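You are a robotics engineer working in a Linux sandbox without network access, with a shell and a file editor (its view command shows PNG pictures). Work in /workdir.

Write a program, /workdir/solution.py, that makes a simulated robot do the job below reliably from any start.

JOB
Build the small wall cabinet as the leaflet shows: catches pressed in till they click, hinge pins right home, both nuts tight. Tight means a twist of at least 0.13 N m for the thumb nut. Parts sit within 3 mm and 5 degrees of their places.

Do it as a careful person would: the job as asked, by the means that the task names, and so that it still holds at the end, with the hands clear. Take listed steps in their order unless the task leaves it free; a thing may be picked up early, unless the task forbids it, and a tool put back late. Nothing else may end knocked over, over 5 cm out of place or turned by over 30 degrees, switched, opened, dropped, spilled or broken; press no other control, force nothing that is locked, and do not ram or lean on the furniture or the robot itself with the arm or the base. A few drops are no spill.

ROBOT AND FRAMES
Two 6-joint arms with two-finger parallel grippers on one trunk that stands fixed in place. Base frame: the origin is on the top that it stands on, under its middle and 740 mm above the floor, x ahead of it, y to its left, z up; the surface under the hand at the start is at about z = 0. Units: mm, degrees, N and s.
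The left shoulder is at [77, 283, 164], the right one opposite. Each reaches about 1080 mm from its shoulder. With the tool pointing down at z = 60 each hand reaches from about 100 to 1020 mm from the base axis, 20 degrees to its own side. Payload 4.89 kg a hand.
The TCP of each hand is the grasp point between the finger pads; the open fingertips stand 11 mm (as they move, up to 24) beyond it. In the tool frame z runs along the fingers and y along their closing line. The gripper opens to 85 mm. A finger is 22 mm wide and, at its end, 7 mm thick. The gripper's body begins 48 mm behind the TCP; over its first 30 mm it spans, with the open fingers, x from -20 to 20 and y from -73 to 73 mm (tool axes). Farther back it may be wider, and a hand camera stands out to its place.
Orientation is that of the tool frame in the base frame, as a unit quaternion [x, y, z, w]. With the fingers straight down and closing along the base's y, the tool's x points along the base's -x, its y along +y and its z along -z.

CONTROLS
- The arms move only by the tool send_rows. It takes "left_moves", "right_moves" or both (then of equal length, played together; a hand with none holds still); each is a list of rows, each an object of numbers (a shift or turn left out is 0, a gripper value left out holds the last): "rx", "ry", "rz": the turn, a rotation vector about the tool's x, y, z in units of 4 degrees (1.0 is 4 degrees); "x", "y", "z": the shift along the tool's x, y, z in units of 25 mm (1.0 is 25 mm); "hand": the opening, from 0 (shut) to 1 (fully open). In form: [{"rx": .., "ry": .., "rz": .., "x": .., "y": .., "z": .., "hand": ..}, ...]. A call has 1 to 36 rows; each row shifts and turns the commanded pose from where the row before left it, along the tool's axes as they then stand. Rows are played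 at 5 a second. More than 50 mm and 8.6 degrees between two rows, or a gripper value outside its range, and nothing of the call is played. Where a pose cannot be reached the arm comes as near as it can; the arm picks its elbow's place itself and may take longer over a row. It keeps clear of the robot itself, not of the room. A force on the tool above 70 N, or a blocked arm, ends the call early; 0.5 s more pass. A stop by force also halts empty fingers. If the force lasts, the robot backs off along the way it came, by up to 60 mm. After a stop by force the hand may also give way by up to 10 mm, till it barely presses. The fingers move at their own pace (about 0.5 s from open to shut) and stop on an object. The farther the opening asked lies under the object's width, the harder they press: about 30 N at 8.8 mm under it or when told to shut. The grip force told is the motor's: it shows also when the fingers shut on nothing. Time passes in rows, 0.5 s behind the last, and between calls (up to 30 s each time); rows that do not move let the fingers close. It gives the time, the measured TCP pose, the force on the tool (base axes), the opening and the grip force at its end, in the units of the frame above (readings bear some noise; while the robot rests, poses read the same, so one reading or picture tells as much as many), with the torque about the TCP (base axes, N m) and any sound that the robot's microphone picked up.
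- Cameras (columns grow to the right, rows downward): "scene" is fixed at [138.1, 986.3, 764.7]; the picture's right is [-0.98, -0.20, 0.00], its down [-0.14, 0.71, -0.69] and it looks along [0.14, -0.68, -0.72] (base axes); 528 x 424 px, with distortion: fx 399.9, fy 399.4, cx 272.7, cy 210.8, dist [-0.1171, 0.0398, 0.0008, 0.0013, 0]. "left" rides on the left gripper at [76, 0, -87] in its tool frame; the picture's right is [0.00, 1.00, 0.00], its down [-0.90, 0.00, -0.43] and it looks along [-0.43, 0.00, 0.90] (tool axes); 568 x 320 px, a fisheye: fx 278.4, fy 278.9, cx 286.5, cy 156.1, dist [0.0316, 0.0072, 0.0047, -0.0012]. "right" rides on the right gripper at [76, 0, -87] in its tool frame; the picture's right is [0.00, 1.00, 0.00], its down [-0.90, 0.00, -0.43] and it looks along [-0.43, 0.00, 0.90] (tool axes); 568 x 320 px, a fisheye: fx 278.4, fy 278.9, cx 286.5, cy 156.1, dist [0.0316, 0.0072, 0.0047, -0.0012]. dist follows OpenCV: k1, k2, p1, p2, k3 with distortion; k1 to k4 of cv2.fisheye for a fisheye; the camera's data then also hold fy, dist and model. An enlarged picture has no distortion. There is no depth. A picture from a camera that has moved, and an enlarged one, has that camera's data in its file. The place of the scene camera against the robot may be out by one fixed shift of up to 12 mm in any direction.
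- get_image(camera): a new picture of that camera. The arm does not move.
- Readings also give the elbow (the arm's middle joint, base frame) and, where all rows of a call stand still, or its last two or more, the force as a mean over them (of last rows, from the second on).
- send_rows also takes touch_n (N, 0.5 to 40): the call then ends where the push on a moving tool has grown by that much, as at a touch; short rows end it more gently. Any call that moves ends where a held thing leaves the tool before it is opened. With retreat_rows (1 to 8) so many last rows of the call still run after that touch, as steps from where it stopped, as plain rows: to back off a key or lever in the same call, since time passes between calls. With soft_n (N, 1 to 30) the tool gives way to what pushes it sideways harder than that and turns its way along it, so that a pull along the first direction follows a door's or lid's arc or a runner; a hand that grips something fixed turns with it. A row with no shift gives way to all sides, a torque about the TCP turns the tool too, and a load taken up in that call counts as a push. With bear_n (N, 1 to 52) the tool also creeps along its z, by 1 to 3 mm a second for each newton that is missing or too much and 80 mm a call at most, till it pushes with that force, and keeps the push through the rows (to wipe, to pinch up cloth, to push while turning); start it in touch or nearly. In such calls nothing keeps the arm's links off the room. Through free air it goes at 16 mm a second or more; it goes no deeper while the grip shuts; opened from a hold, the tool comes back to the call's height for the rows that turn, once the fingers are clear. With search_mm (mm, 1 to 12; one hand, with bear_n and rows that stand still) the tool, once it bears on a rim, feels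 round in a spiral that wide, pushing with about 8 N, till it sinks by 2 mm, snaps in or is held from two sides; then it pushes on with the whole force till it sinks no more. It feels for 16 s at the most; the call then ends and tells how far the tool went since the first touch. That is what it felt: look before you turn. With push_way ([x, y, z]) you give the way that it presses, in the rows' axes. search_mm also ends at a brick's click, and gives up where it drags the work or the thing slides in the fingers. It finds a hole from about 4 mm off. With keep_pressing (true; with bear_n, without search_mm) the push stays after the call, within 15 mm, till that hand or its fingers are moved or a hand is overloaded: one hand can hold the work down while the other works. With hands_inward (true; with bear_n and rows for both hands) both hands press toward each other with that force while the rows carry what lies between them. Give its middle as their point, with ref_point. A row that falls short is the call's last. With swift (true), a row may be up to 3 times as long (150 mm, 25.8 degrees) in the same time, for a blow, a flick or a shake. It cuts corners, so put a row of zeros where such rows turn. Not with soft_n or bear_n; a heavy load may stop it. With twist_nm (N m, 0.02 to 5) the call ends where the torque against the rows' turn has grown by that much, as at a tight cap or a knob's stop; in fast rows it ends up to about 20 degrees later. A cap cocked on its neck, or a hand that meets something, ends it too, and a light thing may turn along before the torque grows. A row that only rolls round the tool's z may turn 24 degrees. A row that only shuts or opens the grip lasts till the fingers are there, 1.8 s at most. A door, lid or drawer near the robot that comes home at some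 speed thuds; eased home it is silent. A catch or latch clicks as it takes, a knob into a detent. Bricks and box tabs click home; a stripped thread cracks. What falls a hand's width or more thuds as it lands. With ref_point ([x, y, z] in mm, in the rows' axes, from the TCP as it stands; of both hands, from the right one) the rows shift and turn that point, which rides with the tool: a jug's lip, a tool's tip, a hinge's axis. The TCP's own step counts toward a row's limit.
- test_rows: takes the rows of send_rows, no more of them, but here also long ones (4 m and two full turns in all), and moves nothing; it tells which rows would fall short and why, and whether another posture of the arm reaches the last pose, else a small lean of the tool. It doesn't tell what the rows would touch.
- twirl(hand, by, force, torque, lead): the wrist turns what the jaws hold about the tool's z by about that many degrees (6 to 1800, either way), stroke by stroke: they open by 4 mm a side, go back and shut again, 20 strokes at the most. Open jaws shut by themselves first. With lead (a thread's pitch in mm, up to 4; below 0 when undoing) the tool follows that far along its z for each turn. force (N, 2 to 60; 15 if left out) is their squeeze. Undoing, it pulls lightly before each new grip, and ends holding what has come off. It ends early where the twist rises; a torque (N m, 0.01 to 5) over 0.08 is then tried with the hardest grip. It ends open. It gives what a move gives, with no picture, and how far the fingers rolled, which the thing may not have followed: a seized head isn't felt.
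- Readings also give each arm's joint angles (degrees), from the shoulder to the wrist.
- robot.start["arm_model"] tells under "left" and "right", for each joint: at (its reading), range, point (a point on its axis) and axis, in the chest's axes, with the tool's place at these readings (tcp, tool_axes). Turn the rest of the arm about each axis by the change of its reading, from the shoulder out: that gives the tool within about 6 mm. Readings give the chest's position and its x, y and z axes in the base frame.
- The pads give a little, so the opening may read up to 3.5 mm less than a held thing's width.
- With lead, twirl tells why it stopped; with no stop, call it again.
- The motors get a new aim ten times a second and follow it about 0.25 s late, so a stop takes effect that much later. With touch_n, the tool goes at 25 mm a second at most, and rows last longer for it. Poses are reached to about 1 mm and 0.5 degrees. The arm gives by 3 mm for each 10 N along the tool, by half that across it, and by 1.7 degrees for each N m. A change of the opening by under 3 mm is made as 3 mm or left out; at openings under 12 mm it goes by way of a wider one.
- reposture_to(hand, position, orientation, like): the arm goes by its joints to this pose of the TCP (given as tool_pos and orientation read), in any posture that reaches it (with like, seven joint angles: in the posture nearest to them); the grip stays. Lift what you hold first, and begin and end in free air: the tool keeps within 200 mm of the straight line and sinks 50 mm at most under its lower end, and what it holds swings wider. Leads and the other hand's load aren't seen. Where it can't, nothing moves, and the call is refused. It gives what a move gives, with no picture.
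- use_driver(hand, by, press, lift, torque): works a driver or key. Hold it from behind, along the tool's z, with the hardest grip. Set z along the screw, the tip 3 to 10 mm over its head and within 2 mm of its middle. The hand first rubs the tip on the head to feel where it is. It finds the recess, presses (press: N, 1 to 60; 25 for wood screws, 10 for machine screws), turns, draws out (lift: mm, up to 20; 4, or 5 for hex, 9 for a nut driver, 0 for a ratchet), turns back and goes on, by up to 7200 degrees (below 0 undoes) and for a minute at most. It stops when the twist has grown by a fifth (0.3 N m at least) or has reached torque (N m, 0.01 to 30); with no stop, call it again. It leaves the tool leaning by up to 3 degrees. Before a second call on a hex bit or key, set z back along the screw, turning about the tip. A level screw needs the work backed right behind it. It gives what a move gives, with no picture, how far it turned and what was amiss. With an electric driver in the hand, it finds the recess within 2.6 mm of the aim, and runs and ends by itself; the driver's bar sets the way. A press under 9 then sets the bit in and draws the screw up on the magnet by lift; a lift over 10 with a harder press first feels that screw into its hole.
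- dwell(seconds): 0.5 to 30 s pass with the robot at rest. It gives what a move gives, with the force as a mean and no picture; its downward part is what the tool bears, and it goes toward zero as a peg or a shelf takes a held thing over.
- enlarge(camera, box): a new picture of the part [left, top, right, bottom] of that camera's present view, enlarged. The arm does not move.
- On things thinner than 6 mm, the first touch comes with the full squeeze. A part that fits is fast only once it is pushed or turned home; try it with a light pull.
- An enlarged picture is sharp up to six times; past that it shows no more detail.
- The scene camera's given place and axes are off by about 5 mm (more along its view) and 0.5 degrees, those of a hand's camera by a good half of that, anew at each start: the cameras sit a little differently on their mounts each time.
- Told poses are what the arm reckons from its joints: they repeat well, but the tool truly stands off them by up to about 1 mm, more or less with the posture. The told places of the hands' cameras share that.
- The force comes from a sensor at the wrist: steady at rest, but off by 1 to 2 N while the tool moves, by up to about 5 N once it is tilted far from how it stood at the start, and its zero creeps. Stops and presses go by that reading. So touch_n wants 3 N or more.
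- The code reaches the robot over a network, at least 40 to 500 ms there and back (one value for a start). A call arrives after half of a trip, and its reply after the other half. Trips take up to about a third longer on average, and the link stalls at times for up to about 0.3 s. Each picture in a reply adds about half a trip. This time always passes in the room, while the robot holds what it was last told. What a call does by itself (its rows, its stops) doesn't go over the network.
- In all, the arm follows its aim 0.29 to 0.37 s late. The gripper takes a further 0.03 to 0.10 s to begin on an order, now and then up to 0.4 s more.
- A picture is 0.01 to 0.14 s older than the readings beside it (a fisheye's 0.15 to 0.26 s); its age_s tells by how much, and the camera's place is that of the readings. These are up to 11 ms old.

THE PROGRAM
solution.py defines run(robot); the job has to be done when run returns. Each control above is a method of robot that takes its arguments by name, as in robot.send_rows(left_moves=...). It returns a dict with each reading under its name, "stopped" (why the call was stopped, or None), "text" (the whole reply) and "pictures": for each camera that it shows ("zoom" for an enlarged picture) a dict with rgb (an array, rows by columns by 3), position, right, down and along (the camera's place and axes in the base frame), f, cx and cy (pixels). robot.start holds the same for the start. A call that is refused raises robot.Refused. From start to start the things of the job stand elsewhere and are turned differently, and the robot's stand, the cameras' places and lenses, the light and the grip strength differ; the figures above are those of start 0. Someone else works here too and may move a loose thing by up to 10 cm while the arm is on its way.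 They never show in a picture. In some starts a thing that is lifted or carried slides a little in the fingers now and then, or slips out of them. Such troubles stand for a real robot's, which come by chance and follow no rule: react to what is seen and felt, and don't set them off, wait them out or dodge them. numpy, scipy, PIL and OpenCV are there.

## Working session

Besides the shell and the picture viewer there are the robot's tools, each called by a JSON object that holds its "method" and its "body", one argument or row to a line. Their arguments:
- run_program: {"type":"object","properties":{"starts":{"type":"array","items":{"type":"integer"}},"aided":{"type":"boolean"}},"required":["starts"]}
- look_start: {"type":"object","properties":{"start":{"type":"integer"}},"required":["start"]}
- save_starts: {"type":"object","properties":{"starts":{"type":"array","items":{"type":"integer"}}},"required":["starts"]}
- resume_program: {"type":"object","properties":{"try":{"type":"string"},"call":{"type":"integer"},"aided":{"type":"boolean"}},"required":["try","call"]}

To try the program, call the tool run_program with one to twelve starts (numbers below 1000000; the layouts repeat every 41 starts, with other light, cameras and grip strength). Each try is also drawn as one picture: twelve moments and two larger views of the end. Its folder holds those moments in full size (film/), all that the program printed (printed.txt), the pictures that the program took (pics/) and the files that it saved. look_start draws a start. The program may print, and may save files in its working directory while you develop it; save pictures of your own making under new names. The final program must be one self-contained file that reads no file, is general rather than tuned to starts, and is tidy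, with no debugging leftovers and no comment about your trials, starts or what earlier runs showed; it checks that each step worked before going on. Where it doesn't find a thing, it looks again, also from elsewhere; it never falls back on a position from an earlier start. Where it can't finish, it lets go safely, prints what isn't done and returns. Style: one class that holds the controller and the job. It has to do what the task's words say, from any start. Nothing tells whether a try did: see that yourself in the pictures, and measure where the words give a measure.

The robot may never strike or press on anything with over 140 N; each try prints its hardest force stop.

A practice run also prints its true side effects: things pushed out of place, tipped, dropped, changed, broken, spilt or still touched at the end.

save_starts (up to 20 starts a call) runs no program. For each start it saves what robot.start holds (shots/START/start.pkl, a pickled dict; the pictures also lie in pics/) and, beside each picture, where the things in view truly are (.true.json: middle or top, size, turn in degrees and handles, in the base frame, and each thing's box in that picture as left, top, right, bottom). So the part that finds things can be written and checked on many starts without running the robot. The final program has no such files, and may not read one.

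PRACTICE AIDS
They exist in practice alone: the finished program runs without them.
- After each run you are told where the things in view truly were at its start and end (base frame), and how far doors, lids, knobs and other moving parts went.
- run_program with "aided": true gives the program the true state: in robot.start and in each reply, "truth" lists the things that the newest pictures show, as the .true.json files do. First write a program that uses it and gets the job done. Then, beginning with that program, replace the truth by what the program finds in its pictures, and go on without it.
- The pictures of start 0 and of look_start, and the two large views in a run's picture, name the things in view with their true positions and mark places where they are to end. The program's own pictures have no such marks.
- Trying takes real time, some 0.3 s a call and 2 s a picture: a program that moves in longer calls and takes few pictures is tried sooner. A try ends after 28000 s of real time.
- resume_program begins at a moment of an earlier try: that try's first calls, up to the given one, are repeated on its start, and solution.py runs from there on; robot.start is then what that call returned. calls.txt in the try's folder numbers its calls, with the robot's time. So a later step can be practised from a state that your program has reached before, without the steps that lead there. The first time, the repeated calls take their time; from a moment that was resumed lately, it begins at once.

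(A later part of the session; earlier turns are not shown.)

```bash
cd /workdir && sed -n '280,328p' src/15_shapes.py; cat src/30_vision.py src/35_fit.py
```

```text
    "rack": kind(None, None, (0.0,), [box((80, 123, 3), (0, 0, 3)), box((5, 123, 11), (62, 0, 11)),
                                      box((5, 123, 11), (-62, 0, 11))]),
    "strip": kind(None, None, (0.0,), [box((200, 20, 5), (0, 0, 5))] + [box((3, 3, 6), (x, 0, 16)) for x in (-55, 55)]),
    "shelf": kind(shelf_outline, lightness, (42.0,), [box((102, 3, 36))], count=2, grasps=[from_above(14.0, 6.0)],
                  alike=HALF_TURN, gripped=gripped_board(102, 36)),
    "divider": kind(divider_outline, lightness, (35.0,), [box((142, 3, 29))], step=2.0, grasps=[from_above(7.0, 6.0)],
                    alike=HALF_TURN, gripped=gripped_board(142, 29)),
    "rail": kind(lying(rail_outline), redness, (22.0, 4.0), [box((102.5, 4, 4))], step=3.0, count=3,
                 grasps=[from_above(-6.5, 8.0)], alike=HALF_TURN),
    "bar": kind(bar_outline, lightness, (4.0, 22.0), [box((80, 8, 4))], step=3.0, least=0.68, pitch=3.0,
                gripped=bar_outline,
                grasps=[from_above(-2.8, 16.0, x) for x in (0, 25, -25, 68, -68)], alike=HALF_TURN,
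                makeshift=[grasp for x in (0, 68, -68) for grasp in leaning(-4, 16.0, x)]),
    "pin": kind(lying(pin_outline), yellowness, (24.0, 4.8), [box((9.6, 6, 6), (-25.1, 0, 0)), box((25, 2.5, 2.5), (10, 0, 0))],
                turn=360, step=7.5, scale=1.5, looks=is_gold, count=2, alike=ROLLS,
                grasps=turned([from_above(-4.0, 12.0)], HALF_TURN[1:], -29.0),
                makeshift=turned([from_above(-5.0, 12.0)] + leaning(-6, 12.0), HALF_TURN, -25.5)),
    "lying catch": kind(lying(catch_outline), greenness, (7.0,), [box((10.5, 7, 7))], turn=360, step=20.0, scale=1.2,
                        least=0.5, looks=is_black, count=2, grasps=leaning(-7, 14.0, 3.5, (50,)),
                        makeshift=turned([from_above(-5.8, 14.0)] + leaning(-7, 14.0), HALF_TURN, 3.5)
                        + turned(leaning(-7, 21.0), [spin(UP * 90), spin(UP * -90)])),
    "standing catch": kind(magnet_outline, lightness, (12.5, 10.5), [box((7, 7, 10.5))], turn=0, scale=1.0, least=0.73,
                           looks=is_magnet, count=2, grasps=[from_above(-0.5, 14.0, -3.0)], makeshift=leaning(-5, 14.0),
                           alike=ROUND, gripped=gripped_catch),
    "spacer": kind(spacer_outline, lightness, (10.0, 20.0), [box((7, 7, 10))], turn=0, scale=1.0, least=0.68, count=2,
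                   grasps=[from_above(-4.0, 14.0)], makeshift=leaning(-9, 14.0), alike=ROUND, gripped=gripped_spacer),
    "nut": kind(nut_outline, lightness, (8.5, 18.5), [box((9, 9, 8.5))], turn=0, scale=1.0, least=0.68, looks=is_domed,
                count=2, grasps=[from_above(-5.0, 20.0)], makeshift=leaning(-8.5, 20.0), alike=ROUND, gripped=gripped_nut),
}
LARGE_PARTS = ("door", "shelf", "divider", "rail", "bar", "pin")
SMALL_PARTS = ("spacer", "nut", "standing catch", "lying catch")
PARTS = LARGE_PARTS + SMALL_PARTS


@lru_cache(None)
def filling(name):
    """Balls that fill a kind of thing."""
    balls = []
    for centre, half in KINDS[name].boxes:
        radius = min(max(half.min(), 5.0), 10.0)
        steps = [np.linspace(-1, 1, int(np.ceil(h / radius))) * (h - radius) if h > radius + 1 else [0] for h in half]
        points = at(centre, np.reshape(np.meshgrid(*steps), (3, -1)).T)
        balls.append(np.c_[points, np.full(len(points), radius)])
    return np.vstack(balls)


def corners(name, margin=0.0):
    signs = np.reshape(np.meshgrid(*[(-1, 1)] * 3), (3, -1)).T
    return np.vstack([at(centre, signs * (half + (margin, margin, 0))) for centre, half in KINDS[name].boxes])
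    # ------------------------------------------------------------------ pictures

    @staticmethod
    def camera_axes(picture):
        return Rotation.from_matrix(np.array([picture["right"], picture["down"], picture["along"]]).T).as_matrix()

    def shoot(self, hand, points, near=False):
        """An enlarged picture from a hand at rest that just holds these points."""
        seen = at(inv(self.pose(hand) @ self.mount[hand]), points)
        seen = seen[:, :2] / np.maximum(seen[:, 2:], 0.4 * norm(seen)[:, None])
        low, high = seen.min(0), seen.max(0)
        middle, half = (low + high) / 2, max((high - low).max() / 2, 0.17)
        ends = np.array([middle - (half, 0), middle + (half, 0)])
        lens = self.lens[hand]
        angle = np.arctan(norm(ends))
        angle = angle * (1 + np.polyval(np.r_[lens["dist"][::-1], 0], angle ** 2))
        pixels = (lens["cx"], lens["cy"]) + lens["f"] * angle[:, None] * unit(ends)
        rows, columns = lens["rgb"].shape[:2]
        row = int(np.clip(pixels[:, 1].mean(), 4, rows - 4))
        box = [int(np.clip(pixels[0, 0], 0, columns - 60)), row - 4, int(np.clip(pixels[1, 0], 60, columns)), row + 4]
        picture = self.call("enlarge", camera=hand, box=box)["pictures"]["zoom"]
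        tool = self.pose(hand)
        tool[:3, :3] = self.axes_fix @ self.camera_axes(picture) @ MOUNT[:3, :3].T
        picture = {"rgb": picture["rgb"].astype(np.float32), "f": picture["f"], "hand": hand, "tool": tool,
                   "centre": np.array([picture["cx"], picture["cy"]]), "width": self.width(hand)}
        picture["free"] = self.free_view(picture, near)
        return picture

    @staticmethod
    def ring(centre, radius, count=16):
        angles = np.linspace(0, 2 * np.pi, count, endpoint=False)
        return np.asarray(centre, float) + radius * np.c_[np.cos(angles), np.sin(angles), np.zeros(count)]


    def camera(self, picture):
        return picture["tool"] @ self.mount[picture["hand"]]

    @staticmethod
    def project(picture, points):
        """Pixels of points given in the camera's frame."""
        return picture["centre"] + picture["f"] * points[..., :2] / np.maximum(points[..., 2:], 1.0)

    def free_view(self, picture, near):
        """The mask of a picture's pixels that neither the robot nor its load hides; near things only the hands hide."""
        hand = picture["hand"]
        balls = []
        for h, T in ((hand, picture["tool"]), (OTHER[hand], self.pose(OTHER[hand]))):
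            arm = self.joints(h, T)
            balls += [self.hand_balls(h, T) + (0, 0, 0, 2.0 if h in self.calibrated else 6.0)]
            balls += [links + (0, 0, 0, 14.0) for links in (arm or ())[1:2 if h == hand else 4] if not near]
        balls = np.vstack(balls)
        centres = at(inv(self.camera(picture)), balls[:, :3])
        mask = np.ones(picture["rgb"].shape[:2], np.uint8)
        for centre, radius in zip(centres, balls[:, 3]):
            if centre[2] > radius + 4:
                across = unit(np.cross(centre, (1.0, 0.0, 0.0)))
                rim = at(np.c_[across, np.cross(unit(centre), across), centre, centre], self.ring((0, 0, 0), radius))
                cv2.fillConvexPoly(mask, self.project(picture, rim).clip(-4000, 4000).astype(np.int32), 0)
        mask[:4], mask[-4:], mask[:, :4], mask[:, -4:] = 0, 0, 0, 0
        return mask

    def in_sight(self, picture, points):
        """Which of the points (camera frame) the picture shows."""
        pixels = self.project(picture, points).clip(0, np.array(picture["free"].shape[::-1]) - 1).astype(int)
        return (points[..., 2] > 10) & (picture["free"][pixels[..., 1], pixels[..., 0]] > 0)

    def flatten(self, picture, image, centre, cells, scale):
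        """An image of the picture as a map of the level plane round a centre, and where that map holds."""
        steps = np.arange(-cells, cells + 1) * scale
        points = np.asarray(centre, float) + np.dstack([*np.meshgrid(steps, steps), np.zeros((len(steps),) * 2)])
        points = at(inv(self.camera(picture)), points)
        blur = 0.4 * scale * picture["f"] / max(self.camera(picture)[2, 3] - centre[2], 50.0)
        pixels = self.project(picture, points).astype(np.float32)
        flat = cv2.remap(cv2.GaussianBlur(image, (0, 0), blur), pixels[..., 0], pixels[..., 1], cv2.INTER_LINEAR,
                         None, cv2.BORDER_REPLICATE)
        return flat, self.in_sight(picture, points)

    @staticmethod
    def traced(edges, mapping):
        """Edges on a plane that `mapping` takes points to: places, directions and normals to the brighter side."""
        places = mapping(edges[:, :3])
        along = unit(mapping(edges[:, :3] + 0.1 * edges[:, 3:6]) - places)
        normals = along[:, ::-1] * (-1, 1)
        normals[((mapping(edges[:, :3] + 0.1 * edges[:, 6:]) - places) * normals).sum(1) < 0] *= -1
        return places, along, normals

    def scan(self, picture, shade, outline, pose, radius, turns, scale, count=1):
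        """The best places (score, pose) of an outline, shifted up to a radius from a pose and turned about z."""
        eye = self.camera(picture)[:3, 3]
        level = at(pose, outline(at(inv(pose), eye))[:, :3])[:, 2].mean()
        centre = np.r_[pose[:2, 3], level]
        poses = [shift(*centre) @ spin(UP * turn) @ shift(*-centre) @ pose for turn in turns]
        traces = [self.traced(moved(T, outline(at(inv(T), eye))),
                              lambda p: (eye + (p - eye) * (level - eye[2]) / (p[:, 2:] - eye[2]) - centre)[:, :2] / scale)
                  for T in poses]
        margin = int(max(np.abs(trace[0]).max() for trace in traces)) + 2
        cells = margin + int(radius / scale)
        flat, seen = self.flatten(picture, shade(picture["rgb"]), centre, cells, scale)
        flat = cv2.GaussianBlur(flat, (0, 0), 0.7)
        slope = np.array(np.gradient(flat)[::-1])
        maps = np.float32(np.r_[slope / (np.hypot(*slope) + 0.03 * np.abs(flat) + 1.0), [np.ones_like(flat)]] * seen)
        scores = []
        for places, _, normals in traces:
            sums = []
            for layer, values in zip(maps, (*normals.T, 1.0)):
                template = np.zeros((2 * margin + 1,) * 2, np.float32)
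                np.add.at(template, tuple(np.round(places[:, ::-1] + margin).astype(int).T), values)
                sums.append(cv2.matchTemplate(layer, template, cv2.TM_CCORR))
            scores.append((sums[0] + sums[1]) / (0.2 * len(places) + 0.8 * np.maximum(sums[2], 0.4 * len(places))))
        best, which = np.max(scores, 0), np.argmax(scores, 0)
        rows, columns = np.nonzero(best >= cv2.dilate(best, np.ones((2 * int(6 / scale) + 3,) * 2)))
        order = np.argsort(-best[rows, columns])[:count]
        return [(float(best[r, c]), shift(*(np.array([c, r]) - cells + margin) * scale) @ poses[which[r, c]])
                for r, c in zip(rows[order], columns[order])]

    def colours(self, picture, points):
        """The picture's colours at points of the base frame."""
        pixels = self.project(picture, at(inv(self.camera(picture)), points)).astype(np.float32)[None]
        return cv2.remap(picture["rgb"], pixels, None, cv2.INTER_LINEAR, None, cv2.BORDER_REPLICATE)[0]

    def match(self, picture, shade, edges, reach):
        """For edges in the camera's frame: the nearest like edges in the picture, their normals and contrasts."""
        pixels, along, normals = self.traced(edges, lambda points: self.project(picture, points))
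        steps = np.arange(-np.ceil(reach) - 3, np.ceil(reach) + 3.1, 0.5)
        profile = 0
        for offset in (-1.5, 0, 1.5):
            grid = ((pixels + offset * along)[:, None] + normals[:, None] * steps[:, None]).astype(np.float32)
            profile += cv2.remap(shade, grid[..., 0], grid[..., 1], cv2.INTER_LINEAR, None, cv2.BORDER_REPLICATE) / 3
        slope = 2 * gaussian_filter1d(profile, 1.6, axis=1, order=1)
        slope = np.where(edges[:, 6:].any(1)[:, None], slope, np.abs(slope))
        peaks = np.zeros(slope.shape, bool)
        peaks[:, 5:-5] = (slope[:, 5:-5] >= slope[:, 4:-6]) & (slope[:, 5:-5] > slope[:, 6:-4])
        merit = np.where(peaks, np.sqrt(np.maximum(slope, 0)) * np.exp(-0.5 * (steps / reach) ** 2), 0)
        best, rows = merit.argmax(1).clip(1, len(steps) - 2), np.arange(len(edges))
        a, b, c = (slope[rows, best + k] for k in (-1, 0, 1))
        offsets = steps[best] + (0.25 * (a - c) / np.minimum(a - 2 * b + c, -1e-6)).clip(-0.5, 0.5)
        return pixels + normals * offsets[:, None], normals, np.where(merit[rows, best] > 0, b, 0)

    def fit(self, views, pose, spread, reaches=(4.0, 2.0, 1.0, 0.5), hidden=True):
        """Moves a pose till its outlines lie on the edges of the pictures.

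        A view is (picture, shade, outline). `spread` tells how far the pose may be off along and round its
        own axes, `reaches` how far (mm) each round looks. Gives the pose and the share of edges found.
        """
        spread, values, share = np.asarray(spread, float), np.zeros(6), 0.0
        shades = [np.ascontiguousarray(shade(picture["rgb"]), np.float32) for picture, shade, _ in views]

        def placed(v):
            return pose @ shift(*v[:3] * spread[:3]) @ spin(v[3:] * spread[3:])

        for reach in reaches:
            pairs = []
            for (picture, _, outline), shade in zip(views, shades):
                to_camera = inv(self.camera(picture))
                T = to_camera @ placed(values)
                edges = outline(inv(T)[:3, 3])
                if hidden:
                    edges = edges[self.in_sight(picture, at(T, edges[:, :3]))]
                if len(edges) >= 4:
                    pixels = max(reach * picture["f"] / np.median(at(T, edges[:, :3])[:, 2]), 1.5)
                    found = self.match(picture, shade, moved(T, edges), pixels)
                    pairs.append((picture, to_camera, edges[:, :3], *found, np.full(len(edges), pixels)))
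            if not pairs:
                return pose, 0.0
            contrast, width = (np.concatenate([pair[i] for pair in pairs]) for i in (5, 6))
            trust = np.minimum(contrast / (0.5 * np.percentile(contrast, 70) + 1e-6), 1) * (contrast > 1.0)

            def misses(v):
                return np.concatenate([((self.project(picture, at(to_camera @ placed(v), points)) - aims) * normals)
                                       .sum(1) for picture, to_camera, points, aims, normals, _, _ in pairs])

            for softness in (1.0, 0.5, 0.3, 0.3):
                miss = misses(values)
                slopes = np.array([(misses(values + 1e-3 * e) - miss) / 1e-3 for e in np.eye(6)])
                weight = trust / (1 + (miss / (softness * width)) ** 2) ** 2 / np.maximum(width / 3, 1) ** 2
                values -= np.linalg.solve(slopes * weight @ slopes.T + np.eye(6), slopes @ (weight * miss) + values)
            share = np.mean((np.abs(misses(values)) < np.maximum(0.6 * width, 1.0)) & (contrast > 1.5))
        return placed(values), share
```

```bash
cd /workdir && cat src/40_find.py
```

```text
    # ------------------------------------------------------------------ finding things

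    def add(self, name, pose):
        thing = SimpleNamespace(name=name, pose=pose, seat=None, in_hand=None, width=None, sought=False)
        self.things.append(thing)
        return thing

    def forget(self, *things):
        self.things = [other for other in self.things if not any(other is thing for thing in things)]

    def loose(self, *names):
        return [thing for thing in self.things if thing.name in names and thing.seat is None]

    def fitted(self, name):
        return [thing for thing in self.things if thing.name == name and thing.seat is not None]

    def missing(self, name):
        """How many things of a kind have not been found."""
        return KINDS[name].count - sum(thing.name.split()[-1] == name.split()[-1] for thing in self.things)

    def set_cabinet(self, pose):
        self.cabinet.pose = pose
        for thing in self.things:
            if thing.seat is not None:
                thing.pose = pose @ thing.seat

    @staticmethod
    def covers(thing, points, margin):
        outline, places = corners(thing.name, margin), at(inv(thing.pose), points)
        return ((places > outline.min(0)) & (places < outline.max(0)))[..., :2].all(-1)

    def taken_up(self, name, pose, but=None):
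        """Whether another known thing is at this place."""
        carriers = ("strip", "rack") if KINDS[name].boxes[0][1][0] > 50 else ("strip",)
        return any(self.covers(thing, pose[:3, 3], 4.0) for thing in self.things
                   if thing is not but and thing.name not in carriers)

    def spot(self, picture, name, pose, radius, turns=None, count=40):
        """The places (score, pose) round a pose where a picture shows a thing of this kind, best first."""
        sort = KINDS[name]
        turns = np.arange(0, max(sort.turn, 1), sort.step) if turns is None else turns
        scale = min(sort.scale, max(radius / 30, sort.scale / 2))
        return [(score, T) for score, T in self.scan(picture, sort.shade, sort.outline, pose, radius, turns, scale, count)
                if score > sort.least and (not sort.looks or sort.looks(lambda points: self.colours(picture, at(T, points))))]

    def heights(self, name, pose):
        """The heights at which a thing may rest at a place."""
        heights = KINDS[name].heights
        for carrier in self.loose("strip" if name in SMALL_PARTS + ("pin",) else "rack" if name == "rail" else None):
            return [max(heights) if self.covers(carrier, pose[:3, 3], 3.0) else min(heights)]
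        return heights

    def along_sight(self, picture, name, pose, height):
        """A pose moved along the line of sight to rest at a height. Outside its cradle a pin lies on its head and tip."""
        sight = pose[:3, 3] - self.camera(picture)[:3, 3]
        tilt = 4.45 if name == "pin" and height != KINDS[name].heights[0] else 0
        return frame(pose[:3, 3] + sight * (height - pose[2, 3]) / sight[2], yaw_of(pose)) @ spin((0, tilt, 0))

    def pick_out(self, name, pictures):
        """Adds the missing things of a kind where the pictures show them best and agree."""
        sort, found = KINDS[name], []
        for i, picture in enumerate(pictures if self.missing(name) else ()):
            for score, T in self.spot(picture, name, frame((*at(picture["tool"], (-20, 0, 0))[:2], sort.heights[0])), 330):
                score -= 0.12 * sum(other == name and norm(place - T[:2, 3]) < 20 for other, place in self.mistaken)
                if name in SMALL_PARTS:
                    score -= 0.4 * max(0.8 - self.openness(picture, T[:3, 3]), 0)
                if score > sort.least and 0 < T[0, 3] < 640 and norm(self.clutter[:, :2] - T[:2, 3]).min() > 12:
                    found += [(score - 0.005 * k, i, self.along_sight(picture, name, T, height))
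                              for k, height in enumerate(self.heights(name, T))]
        if not found:
            return
        scores, sources, poses = (np.array(column) for column in zip(*found))
        backing = (scores - sort.least) * np.exp(-(cdist(poses[:, :3, 3], poses[:, :3, 3]) / 12) ** 2)
        merits = scores + 0.25 * sum((backing * (sources == i)).max(1) * (sources != i) for i in set(sources))
        for k in np.argsort(-merits):
            if self.missing(name) and not self.taken_up(name, poses[k]):
                self.add(name, self.hinge_side(pictures[sources[k]], name, poses[k]) if name in ("cabinet", "door") else poses[k])

    def hinge_side(self, picture, name, pose):
        """The pose or its half turn, whichever has the knuckles where the picture shows them."""
        outline = knuckle_outline(((98, 112), (136, 150)), HINGE_Z) if name == "cabinet" else knuckle_outline(((113, 135),), 0.5)
        pose, _ = self.fit([(picture, lightness, KINDS[name].outline)], pose, (5, 5, 5, 0, 0, 2), (4, 2, 1))
        return max((pose @ S for S in HALF_TURN),
                   key=lambda T: self.scan(picture, lightness, outline, T, 4, (0,), 1.0)[0][0])

    def shows_table(self, picture, points):
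        """Which of the points a picture shows at all, and which of them with the bare table behind."""
        if "hues" not in picture:
            rgb = cv2.GaussianBlur(picture["rgb"], (0, 0), 1.5)
            hues = rgb / (rgb.sum(-1, keepdims=True) + 1)
            free = hues[picture["free"] > 0]
            green = free @ (-0.75, 1, -0.25)
            picture["hues"] = hues - np.median(free[green >= np.percentile(green, 75)], 0)
        shown = self.in_sight(picture, at(inv(self.camera(picture)), points))
        return shown, shown & (norm(self.colours(dict(picture, rgb=picture["hues"]), points)) < 0.035)

    def openness(self, picture, place):
        """The share of bare table or strip round a place."""
        around = self.ring(place * (1, 1, 0.5), 23, 24)
        shown, bare = self.shows_table(picture, around)
        for strip in self.loose("strip"):
            bare |= self.covers(strip, around, 8.0)
        return bare[shown].sum() / max(shown.sum(), 8)

    def map_table(self, pictures):
        """Notes the bare places on the table, and tall things that are not part of the job."""
        def against_table(points):
            return np.any([self.shows_table(picture, points) for picture in pictures], 0)

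        points = np.array([(x, y, 0.0) for x in range(130, 560, 25) for y in range(-400, 420, 25)])
        self.bare_places = points[np.all([against_table(points + offset)[1] for offset in self.ring((0, 0, 0), 22, 8)], 0)]
        xs, ys = np.meshgrid(np.arange(100, 640, 8.0), np.arange(-760, -150, 8.0))
        points = np.c_[xs.ravel(), ys.ravel(), np.full(xs.size, 65.0)]
        seen, bare = against_table(points)
        strange = seen & ~bare
        for thing in self.things:
            strange &= ~self.covers(thing, points, 25.0)
        strange = cv2.morphologyEx(strange.reshape(xs.shape).astype(np.uint8), cv2.MORPH_OPEN, np.ones((4, 4)))
        columns = points[strange.ravel() > 0]
        self.clutter = np.vstack([(0, 0, -1000, 0), *(np.c_[columns[:, :2], np.full((len(columns), 2), (z, 5))]
                                                      for z in (25, 45, 62, 80))])

    def add_fixtures(self, pictures):
        """The leaflet behind the cabinet, the rack under the boards and the strip under the pins."""
        if self.missing("leaflet"):
            far_side = at(self.cabinet.pose, corners("cabinet"))[:, 0].max()
            behind = frame((far_side + 30, self.cabinet.pose[1, 3], 0))
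            leaflets = [entry for picture in pictures for entry in self.spot(picture, "leaflet", behind, 140, (-2, 0, 2))
                        if 0 < entry[1][0, 3] - far_side < 130]
            leaflet = self.add("leaflet", max(leaflets, key=lambda entry: entry[0])[1] if leaflets else shift(-15) @ behind)
            self.wall = max(self.wall, leaflet.pose[0, 3] + 185)
        divider, rails = self.loose("divider"), self.loose("rail")
        if divider and rails:
            self.forget(*self.loose("rack"))
            side = np.sign(at(inv(divider[0].pose), rails[0].pose[:3, 3])[1])
            self.add("rack", divider[0].pose @ shift(0, side * 106, -35))
        pins = [thing.pose[:3, 3] for thing in self.loose("pin")]
        if len(pins) == 2 and abs(norm(pins[1] - pins[0]) - 322) < 25:
            self.forget(*self.loose("strip"))
            along = pins[1] - pins[0]
            self.add("strip", frame((*np.mean(pins, 0)[:2], 0), np.degrees(np.arctan2(along[1], along[0]))))

    def take_stock(self, pictures):
        """Notes where the parts that are not fitted yet lie."""
        self.forget(*self.loose(*PARTS))
        self.clutter = self.clutter[:1]
        self.pick_out("cabinet", pictures)
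        if self.missing("cabinet"):
            return
        self.cabinet, = self.loose("cabinet")
        for name in LARGE_PARTS:
            self.add_fixtures(pictures)
            self.pick_out(name, pictures)
        self.add_fixtures(pictures)
        self.map_table(pictures)
        for name in SMALL_PARTS:
            self.pick_out(name, pictures)

    def survey(self):
        """Looks over the table, and from more places if something is missing."""
        pictures = []
        for views in VIEWS:
            for hand, place, yaw in views:
                if self.go(hand, frame(place, yaw) @ DOWN, opening=85):
                    sight = at(self.pose(hand) @ MOUNT, [(-198, -270, 300), (198, 126, 300)])
                    pictures.append(self.shoot(hand, sight))
            self.take_stock(pictures)
            if len(self.mistaken) < 2 and not any(self.missing(name) for name in PARTS):
                break
        self.note("stock", [(t.name, *t.pose[:2, 3].round().tolist(), round(yaw_of(t.pose))) for t in self.things if t.seat is None])
        if self.cabinet is None:
            raise RuntimeError("the cabinet was not found")

    def examine(self, hand, thing, radius=14.0):
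        """Measures a thing from where the hand is; False if it is not within the radius of its known place."""
        sort = KINDS[thing.name]
        picture = self.shoot(hand, at(thing.pose, corners(thing.name, radius + 6)), radius < 30)
        turns = np.arange(-3 * sort.step, 3.1 * sort.step, sort.step / 2) if sort.turn else (0,)
        if sort.turn and (sort.step > 15 or radius > 30):
            turns = np.arange(0, sort.turn, min(sort.step, 10))
        found = []
        for height in self.heights(thing.name, thing.pose):
            guess = self.along_sight(picture, thing.name, thing.pose, height)
            for _, T in [entry for entry in self.spot(picture, thing.name, guess, radius, turns, 5)
                         if not self.taken_up(thing.name, entry[1], thing)][:1]:
                T, share = self.fit([(picture, sort.shade, sort.fine or sort.outline)], T,
                                    (3, 3, 0.3 + 2 * sort.pitch, 0, sort.pitch, 5 * bool(sort.turn)), (2, 1, 0.5, 0.3))
                found.append((norm(T[:2, 3] - thing.pose[:2, 3]), share, T))
        self.note(thing.name, "examine", [(round(d, 1), round(share, 2), T[:3, 3].round(1), round(yaw_of(T), 1), round(57.3 * T[2, 0], 1)) for d, share, T in found])
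        if found:
            thing.pose = min(found, key=lambda entry: 0.04 * entry[0] - entry[1])[2]
        return bool(found)

    def find_cabinet(self, picture, radius=12.0):
        """Measures the cabinet in a picture; False if it is not within the radius of its known place."""
        shut = self.fitted("door")
        outline, offset = (panelled_outline, shut[0].seat) if shut else (cabinet_outline, np.eye(4))
        span = 5.0 if radius < 30 else 30.0
        gauged = picture["hand"] in self.calibrated
        score, pose = max((self.scan(picture, lightness, outline, shift(z=z) @ self.cabinet.pose @ offset, radius,
                                     np.arange(-span, span + 0.1), 1.5 if radius < 30 else 2.5)[0]
                           for z in ((0,) if gauged else (0, -8, 8))), key=lambda entry: entry[0])
        pose, share = self.fit([(picture, lightness, outline)], pose, (4, 4, 0.5 if gauged else 10, 0.05, 0.05, 2),
                               (2.5, 1.2, 0.6, 0.4))
        if not gauged:
            pose[2, 3] = offset[2, 3]
        if shut:
            pose, _ = self.fit([(picture, lightness, face_outline)], pose, (0.3, 0.3, 0.3, 0, 0, 0.1), (1.0, 0.6, 0.4))
        pose = pose @ inv(offset)
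        self.note("cabinet", round(score, 2), round(share, 2), pose[:3, 3].round(2), round(yaw_of(pose), 2))
        if share < 0.7 or score < 0.36:
            return False
        self.set_cabinet(frame(pose[:3, 3], yaw_of(pose)))
        return True

    def glance(self, hand):
        """Measures the cabinet from where the hand is."""
        picture = self.shoot(hand, at(self.cabinet.pose, corners("cabinet", 8))[1::2])
        return self.find_cabinet(picture)

    def sight_hinge(self, hand, side):
        """Measures the cabinet by the corner where a pin goes in; False if that is not near its known place."""
        middle, corner = shift(side * 124, HINGE_Y, HINGE_Z), corner_outline(side)
        pose = self.cabinet.pose @ middle
        picture = self.shoot(hand, at(pose, [(side * x, y, 0) for x in (-45, 85) for y in (-35, 90)]), True)
        score, pose = self.scan(picture, lightness, lambda eye: np.vstack([corner, barrel_outline(eye)]), pose, 18,
                                np.arange(-6, 6.1), 1.0)[0]
        pose, share = self.fit([(picture, lightness, lambda eye: corner)], pose, (2, 2, 0, 0, 0, 1), (1.5, 0.8, 0.4))
        door = pose
        pose, ends = self.fit([(picture, lightness, barrel_ends)], pose, (1, 0, 0, 0, 0, 0), (1.5, 0.8, 0.4))
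        self.note("  hinge", round(score, 2), round(share, 2), round(ends, 2), (inv(self.cabinet.pose @ middle) @ pose)[:2, 3].round(2), round(yaw_of(pose), 2), (inv(door) @ pose)[0, 3].round(2))
        if score > 0.45 and share > 0.7:
            self.set_cabinet(pose @ inv(middle))
        return score > 0.45 and share > 0.7

    def over_cabinet(self, hand, height, opening=None):
        """Takes the hand over the cabinet, the camera looking across it."""
        centre = self.cabinet.pose[:3, 3]
        yaw = (yaw_of(self.cabinet.pose) + 45) % 90 - 45
        towards = unit(np.array([60.0, 420.0 * SIDE[hand], 0.0]) - centre)
        return any(self.go(hand, frame(centre + nearer * towards, yaw) @ shift(-25, 0, height) @ DOWN, opening=opening)
                   for nearer in (0, 40, 80, 130))

    def look_for_cabinet(self, hand):
        for height, radius in ((250, 130), (340, 160)):
            if self.over_cabinet(hand, height):
                picture = self.shoot(hand, at(self.cabinet.pose, corners("cabinet", height / 5)))
                if self.find_cabinet(picture) or self.find_cabinet(picture, radius):
                    return picture
        raise RuntimeError("the cabinet was not found")

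    def calibrate(self, hand):
        """Finds how the camera sits on the hand: its tilt from the cabinet's rim, its place from the fingers."""
        high = self.look_for_cabinet(hand)
        rim, share = self.fit([(high, lightness, cabinet_outline)], self.cabinet.pose, (5, 5, 5, 1, 1, 1), (2, 1, 0.5, 0.5))
        if share > 0.8:
            turn = spin(high["tool"][:3, :3].T @ np.degrees(np.cross(rim[:3, 2], UP)))
            self.mount[hand] = shift(*MOUNT[:3, 3]) @ turn @ shift(*-MOUNT[:3, 3]) @ MOUNT
        views = []
        for opening in (24.0, 70.0):
            self.over_cabinet(hand, 150, opening)
            half, tip = self.width(hand) / 2 + 14, fingertip(self.width(hand))
            picture = self.shoot(hand, at(self.pose(hand), [(11, y, z) for y in (-half, half) for z in (tip + 12, tip - 20)]))
            picture["tool"] = np.eye(4)
            views.append((picture, lightness, lambda eye, width=picture["width"]: finger_outline(width)))
        roughly = [self.fit(views[:1], shift(z=z), (6, 6, 0, 0, 0, 0), (7, 3, 1), hidden=False)[0] for z in (0, -7, 7)]
        fingers, share = max((self.fit(views, T, (4, 4, 4, 0, 0, 0.5), (3, 1.5, 0.6, 0.3), hidden=False) for T in roughly),
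                             key=lambda fit: fit[1])
        self.mount[hand] = inv(fingers) @ self.mount[hand]
        self.note("mount", hand, round(share, 2), (self.mount[hand] - MOUNT)[:3, 3].round(2), turn_between(MOUNT, self.mount[hand]).round(2))
        self.calibrated.add(hand)
        self.find_cabinet(high)
```

```bash
cd /workdir && cat src/50_handle.py
```

```text
    # ------------------------------------------------------------------ taking and placing

    def ease(self, hand, T, width, thing, lift):
        """How well the hand can work at T on a thing, coming from `lift` behind; below 0 where it cannot."""
        behind = T @ shift(z=-lift)
        arms = [self.joints(hand, pose) for pose in (T, behind)]
        if None in arms:
            return -np.inf
        gripper = self.gripper_balls(width)
        balls = np.vstack([np.c_[at(T, gripper[:, :3]), gripper[:, 3]], self.links(hand, T, 20)])
        room = self.clearance(balls, [thing]) + 1
        if room < 0 or (balls[:, 2] - balls[:, 3]).min() < -0.5:
            return -np.inf
        robot = -np.inf
        for heading in PARKING:
            other = self.parked(OTHER[hand], heading)
            robot = max(robot, min(self.robot_gap(hand, pose, width, other) for pose in (T, behind)))
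            if robot > 55:
                break
        if robot < 8:
            return -np.inf
        sight = self.clearance(beads(at(behind, MOUNT[:3, 3]), at(T, (0, 0, 10)), 4, 30), [thing]) > 0
        tried = sum(np.exp(-norm((T - H)[:3, 3]) / 30 - min(norm(turn_between(T, H @ S)) for S in HALF_TURN) / 30)
                    for other, H in self.hindered if other == hand)
        merit = 200 + 2 * min(room, 12) + 3 * min(robot, 30) + min(robot, 55) + 25 * sight + min(arms[0][0][2], 60) / 3 \
            + 3 * min(self.gap(balls, self.clutter), 10) - 80 * tried \
            - np.degrees(np.arccos(min(-T[2, 2], 1))) - max(abs(arms[0][0][5]) - 60, 0) / 12
        return max(merit, 1)

    def plans(self, thing, places, grasps):
        """The ways (merit, hand, grasp, width, turn) of taking a thing to one of the places, best first."""
        plans = []
        for hand in HANDS:
            for rank, (grasp, width) in enumerate(grasps):
                with self.imagine(thing, thing.pose, hand, inv(grasp)):
                    picks = [(self.ease(hand, thing.pose @ S @ grasp, width + SLACK, thing, 100), S)
                             for S in KINDS[thing.name].alike]
                    there = max(self.ease(hand, place @ grasp, width + 6, thing, 60) for place in places) \
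                        if max(here for here, _ in picks) > 0 else -np.inf
                plans += [(here + there - rank, hand, grasp, width, S) for here, S in picks if here + there > 0]
        return sorted(plans, key=lambda plan: -plan[0])

    def settle(self, hand, goal, back=(0, 0, 4), turns=True):
        """Aims the tool closely at a pose. Each move ends a little off at random, so the misses are averaged."""
        self.move(hand, goal, step=25, rest=3)
        for count in range(1, 7):
            T = self.pose(hand)
            turn = turn_between(T, goal) * turns
            askew = abs(turn[2]) > 0.15 or norm(turn) > 0.4
            end = shift(*(goal - T)[:3, 3] / count) @ T @ spin(turn * askew)
            if self.move(hand, shift(*back) @ end @ spin(UP * 1.2 * askew), end, rest=3)["stopped"]:
                raise RuntimeError("the hand met something")
            if count > 1 and not askew:
                return

    def back_off(self, hand, distance):
        return self.move(hand, self.pose(hand) @ shift(z=-distance), step=30, rest=2)

    def check_load(self, hand):
        thing = self.held[hand]
        if thing is not None and self.width(hand) < thing.width - 4:
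            self.held[hand] = None
            self.forget(thing)
            self.note("LOST", thing.name, self.pose(hand)[:3, 3])
            raise RuntimeError("the " + thing.name + " slipped out of the fingers")

    def confirm(self, hand, thing):
        """Measures a thing from close by, and looks round for it if it is not there."""
        if self.examine(hand, thing):
            return
        self.mistaken.append((thing.name, thing.pose[:2, 3]))
        if thing.sought or not (self.go(hand, shift(z=110) @ self.pose(hand)) and self.examine(hand, thing, 120)):
            self.forget(*self.loose(*PARTS))
        thing.sought = True
        raise RuntimeError("the " + thing.name + " was not where it had been seen")

    def take(self, hand, thing, grasp, width, turn):
        """Measures a thing from behind its grasp, grips it and lifts it."""
        planned = thing.pose @ turn @ grasp
        self.confirm(hand, thing)
        goal = thing.pose @ turn @ grasp
        if norm((goal - planned)[:3, 3]) > 2 and self.ease(hand, goal, width + SLACK, thing, 100) < 0:
            raise RuntimeError("the " + thing.name + " has to be taken in another way")
        tips = at(goal, [(x, y, fingertip(width)) for x in (-11, 11) for y in (-width / 2, width / 2)])
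        goal = shift(z=max(0.8 - tips[:, 2].min(), 0)) @ goal
        self.settle(hand, goal @ shift(z=-28))
        self.move(hand, self.pose(hand) @ shift(z=28), touch_n=6, step=5, rest=2)
        if at(inv(goal), self.pose(hand)[:3, 3])[2] > -3:
            self.grip(hand, 0)
        self.note("  grip", self.width(hand), self.force(hand), at(inv(goal), self.pose(hand)[:3, 3]).round(2))
        if not width - 3.5 < self.width(hand) < width + 1.5:
            self.grip(hand, width + SLACK)
            self.back_off(hand, 80)
            self.confirm(hand, thing)
            self.hindered.append((hand, goal))
            raise RuntimeError("the grip missed the " + thing.name)
        error = inv(self.pose(hand)) @ thing.pose @ turn @ grasp
        thing.in_hand = shift(error[0, 3], 0, error[2, 3]) @ spin((0, turn_between(np.eye(4), error)[1], 0)) @ inv(grasp)
        thing.width, thing.sought, self.held[hand] = width, False, thing
        for heading in self.parkings(hand, [self.pose(hand) @ shift(z=-z) for z in (60, 104)])[:1]:
            if self.robot_gap(hand, self.pose(hand) @ shift(z=-104)) < 20:
                self.park(OTHER[hand], heading)
        self.slide(hand, UP * 14, step=5)
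        self.back_off(hand, 90)

    def pick(self, thing, plans):
        """Takes a thing by the first plan that the arm can follow; gives the hand, or None."""
        tried = []
        for _, hand, grasp, width, turn in plans:
            T = thing.pose @ turn @ grasp
            if len(tried) < 14 and not any(h == hand and np.allclose(T, H, atol=0.4) for h, H in tried):
                tried.append((hand, T))
                if self.go(hand, T @ shift(z=-100), [T], opening=width + SLACK):
                    self.note("pick", thing.name, hand, round(_), "lean", round(np.degrees(np.arccos(min(-T[2, 2], 1)))), "at", grasp[:3, 3].round())
                    self.take(hand, thing, grasp, width, turn)
                    return hand
                self.hindered.append((hand, T))
        return None

    def carry(self, hand, places, offset, **options):
        """Takes the held thing to `offset` beside the handiest of the places; gives its number, or None."""
        thing = self.held[hand]
        poses = [place @ inv(thing.in_hand) for place in places]
        merits = [self.ease(hand, T, thing.width + 6, thing, 60) for T in poses]
        for i in np.argsort(merits)[::-1][:12]:
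            if self.go(hand, shift(*offset) @ poses[i], [poses[i]], **options):
                return i
        return None

    def aim(self, hand, seat):
        """The tool's pose that has the held thing on a seat of the cabinet."""
        return self.cabinet.pose @ seat @ inv(self.held[hand].in_hand)

    def lower(self, hand, goal, force=5.0, beyond=2.0, step=5.0):
        """Goes down to a pose till it is felt; gives how far short of it the tool ended."""
        self.slide(hand, UP * (goal[2, 3] - beyond - self.pose(hand)[2, 3]), touch_n=force, step=step, rest=1)
        return self.pose(hand)[2, 3] - goal[2, 3]

    def feel_in(self, hand, force=8.0, reach=3.5, **options):
        return self.send(hand, [{}] * 2, bear_n=force, search_mm=reach, **options)

    def release(self, hand, seat=None, wider=9.0, back=80.0):
        thing, self.held[hand] = self.held[hand], None
        thing.seat = seat
        thing.pose = self.pose(hand) @ thing.in_hand if seat is None else self.cabinet.pose @ seat
        self.grip(hand, thing.width + wider)
        self.back_off(hand, back)

    def put_down(self, hand, places):
        """Sets the held thing down on one of the places."""
        thing = self.held[hand]
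        chosen = self.carry(hand, places, UP * 45)
        if chosen is None:
            raise RuntimeError("no way to put the " + thing.name + " down")
        goal = places[chosen] @ inv(thing.in_hand)
        self.settle(hand, shift(z=12) @ goal)
        self.note("  down", round(self.lower(hand, goal, 3.5, 1.0, 2.5), 2))
        self.release(hand)
        thing.pose[2, 3] = places[chosen][2, 3]

    def set_aside(self, hand):
        """Lays a small thing on the table, or a large one back where it was."""
        thing = self.held[hand]
        small = np.ptp(corners(thing.name), axis=0).max() < 100
        spots = [frame(spot + UP * min(KINDS[thing.name].heights), yaw) for spot in self.free_spots(thing)[:3]
                 for yaw in range(0, 360, 45)]
        self.put_down(hand, spots if small and spots else [thing.pose])

    def free_spots(self, thing):
        """Bare places on the table, roomy and central ones first."""
        points = self.bare_places
        rooms = [min(self.clearance(np.array([(x, y, z, 0) for z in (8, 60)]), [thing]),
                     norm(self.clutter[:, :2] - (x, y)).min(), 70) for x, y, _ in points]
        spots = []
        for i in np.argsort(0.12 * norm(points - (240, 0, 0)) - rooms):
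            if rooms[i] > 25 and all(norm(points[i] - spot) > 55 for spot in spots):
                spots.append(points[i])
        return spots[:6]

    def shift_nearer(self, thing, places):
        """Moves a thing to a free spot from where one hand can take it to the places."""
        sort, options = KINDS[thing.name], []
        for spot in self.free_spots(thing):
            poses = [frame(spot + UP * min(sort.heights), yaw) for yaw in range(0, 360, 30)]
            for pose in poses if sort.turn else poses[:1]:
                balls = filling(thing.name)
                if self.clearance(np.c_[at(pose, balls[:, :3]), balls[:, 3]], [thing]) > 12:
                    with self.imagine(thing, pose):
                        options += [(plan[0], pose) for plan in self.plans(thing, places, sort.grasps)[:1]]
            if len(options) > (5 if sort.turn else 1):
                break
        options.sort(key=lambda option: -option[0])
        rests = [pose @ S for merit, pose in options[:5] if merit > options[0][0] - 40
                 for S in (sort.alike[::3] if not sort.turn else [np.eye(4)])]
        hand = rests and self.pick(thing, self.plans(thing, rests, sort.grasps + list(sort.makeshift)))
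        if not hand:
            raise RuntimeError("no hand can take the " + thing.name)
        self.put_down(hand, rests)

    @contextmanager
    def imagine(self, thing, pose, hand=None, in_hand=None):
        """Has a thing at a pose, or in a hand, for the time of planning."""
        truth = thing.pose, thing.in_hand, self.held
        thing.pose, thing.in_hand = pose, in_hand
        self.held = {h: thing if h == hand else self.held[h] for h in HANDS}
        yield
        thing.pose, thing.in_hand, self.held = truth

    def fetch(self, name, places):
        """Gets a thing of this kind into a hand that can bring it to one of the places; gives that hand."""
        for hand in HANDS:
            if self.held[hand] is not None and self.held[hand].name == name:
                return hand
        if not self.loose(name):
            self.survey()
        if not self.loose(name):
            raise RuntimeError("no " + name + " was found")
        for relays_left in (2, 1, 0):
            choices = [(self.plans(thing, places, KINDS[name].grasps), thing) for thing in self.loose(name)]
            for plans, thing in sorted(choices, key=lambda choice: -choice[0][0][0] if choice[0] else 0):
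                hand = self.pick(thing, plans)
                if hand:
                    return hand
            if relays_left:
                self.shift_nearer(self.loose(name)[0], places)
        raise RuntimeError("no hand can bring the " + name)

    def bring(self, name, seat, offset, glance=None):
        """Fetches a part to `offset` (cabinet's axes) beside its seat and measures the cabinet from there.

        Gives the hand and the seat, turned as the part is.
        """
        seats = [seat @ S for S in KINDS[name].alike]
        hand = self.fetch(name, [self.cabinet.pose @ T for T in seats])
        for _ in range(2):
            chosen = self.carry(hand, [self.cabinet.pose @ T for T in seats], self.cabinet.pose[:3, :3] @ offset)
            if chosen is None:
                raise RuntimeError("no way to the cabinet with the " + name)
            if (glance or self.glance)(hand):
                self.measure_held(hand)
                return hand, seats[chosen]
            self.look_for_cabinet(hand)
        raise RuntimeError("the cabinet could not be measured")

    def measure_held(self, hand):
        """Follows a thing that has slid in the fingers."""
        thing = self.held[hand]
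        sort = KINDS[thing.name]
        if sort.gripped is None:
            return
        points = at(thing.in_hand, corners(thing.name, 5))
        points[:, 0] = np.maximum(points[:, 0], -18)
        picture = self.shoot(hand, at(self.pose(hand), points))
        centre = shift(z=fingertip(thing.width) - 8)

        def outline(eye):
            edges = placed_at(inv(centre) @ thing.in_hand, sort.gripped)(eye)
            x, y = edges[:, 0], np.abs(edges[:, 1])
            return edges[(x > 13) | (x > -13) & (y < 4.5) & (thing.width > 11)]

        spread = (2, 0.5, 4, 0, 2, 0.5) if sort.turn else (0, 0.5, 4, 0, 0, 0)
        fits = [self.fit([(picture, sort.shade, outline)], picture["tool"] @ centre @ shift(z=slid), spread,
                         (2.5, 1.2, 0.7, 0.4), hidden=False) for slid in (0, 4, 8)]
        pose, share = max(fits, key=lambda fit: fit[1] - 0.02 * norm((fit[0] - picture["tool"] @ centre)[:3, 3]))
        change = inv(picture["tool"] @ centre) @ pose
        self.note("  held", thing.name, round(share, 2), change[:3, 3].round(1), turn_between(np.eye(4), change)[1:].round(1))
        if share > 0.75 and (norm(change[:3, 3]) > 2 or norm(turn_between(np.eye(4), change)) > 2):
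            change[1, 3] = 0
            thing.in_hand = centre @ change @ inv(centre) @ thing.in_hand

    def measure_door(self, hand):
        """The door swivels, sags and slides on the stud that it is held by. Gives its pose."""
        door, self.held[hand] = self.held[hand], None
        picture = self.shoot(hand, at(self.pose(hand), [(x, y, 26) for x in (-40, 190) for y in (-170, 170)]))
        self.held[hand] = door
        stud = shift(*at(inv(door.in_hand), (0, 0, 18)))
        known = picture["tool"] @ door.in_hand @ stud
        views = [(picture, lightness, placed_at(inv(stud), face_outline)),
                 (picture, lightness, placed_at(inv(stud) @ shift(-stud[0, 3], STUDS[0][1]), stud_outline))]
        fits = []
        for slid in (0, 5, 10):
            _, pose = self.scan(picture, lightness, placed_at(inv(stud), door_outline), known @ shift(z=-slid), 0.1,
                                np.arange(-20, 20.1), 1.5)[0]
            fits.append(self.fit(views, pose, (0.3, 0.3, 0.5, 0.6, 0.6, 2), (3, 1.5, 0.7, 0.4)))
            if fits[-1][1] > 0.85:
                break
        pose, share = max(fits, key=lambda fit: fit[1])
        change = inv(known) @ pose
        self.note("  held door", round(share, 2), change[:3, 3].round(2), turn_between(np.eye(4), change).round(2))
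        if share < 0.65:
            raise RuntimeError("the door could not be measured in the hand")
        change[:2, 3] = 0
        door.in_hand = door.in_hand @ stud @ change @ inv(stud)
        return self.pose(hand) @ door.in_hand

    def note(self, *words):
        pass
```

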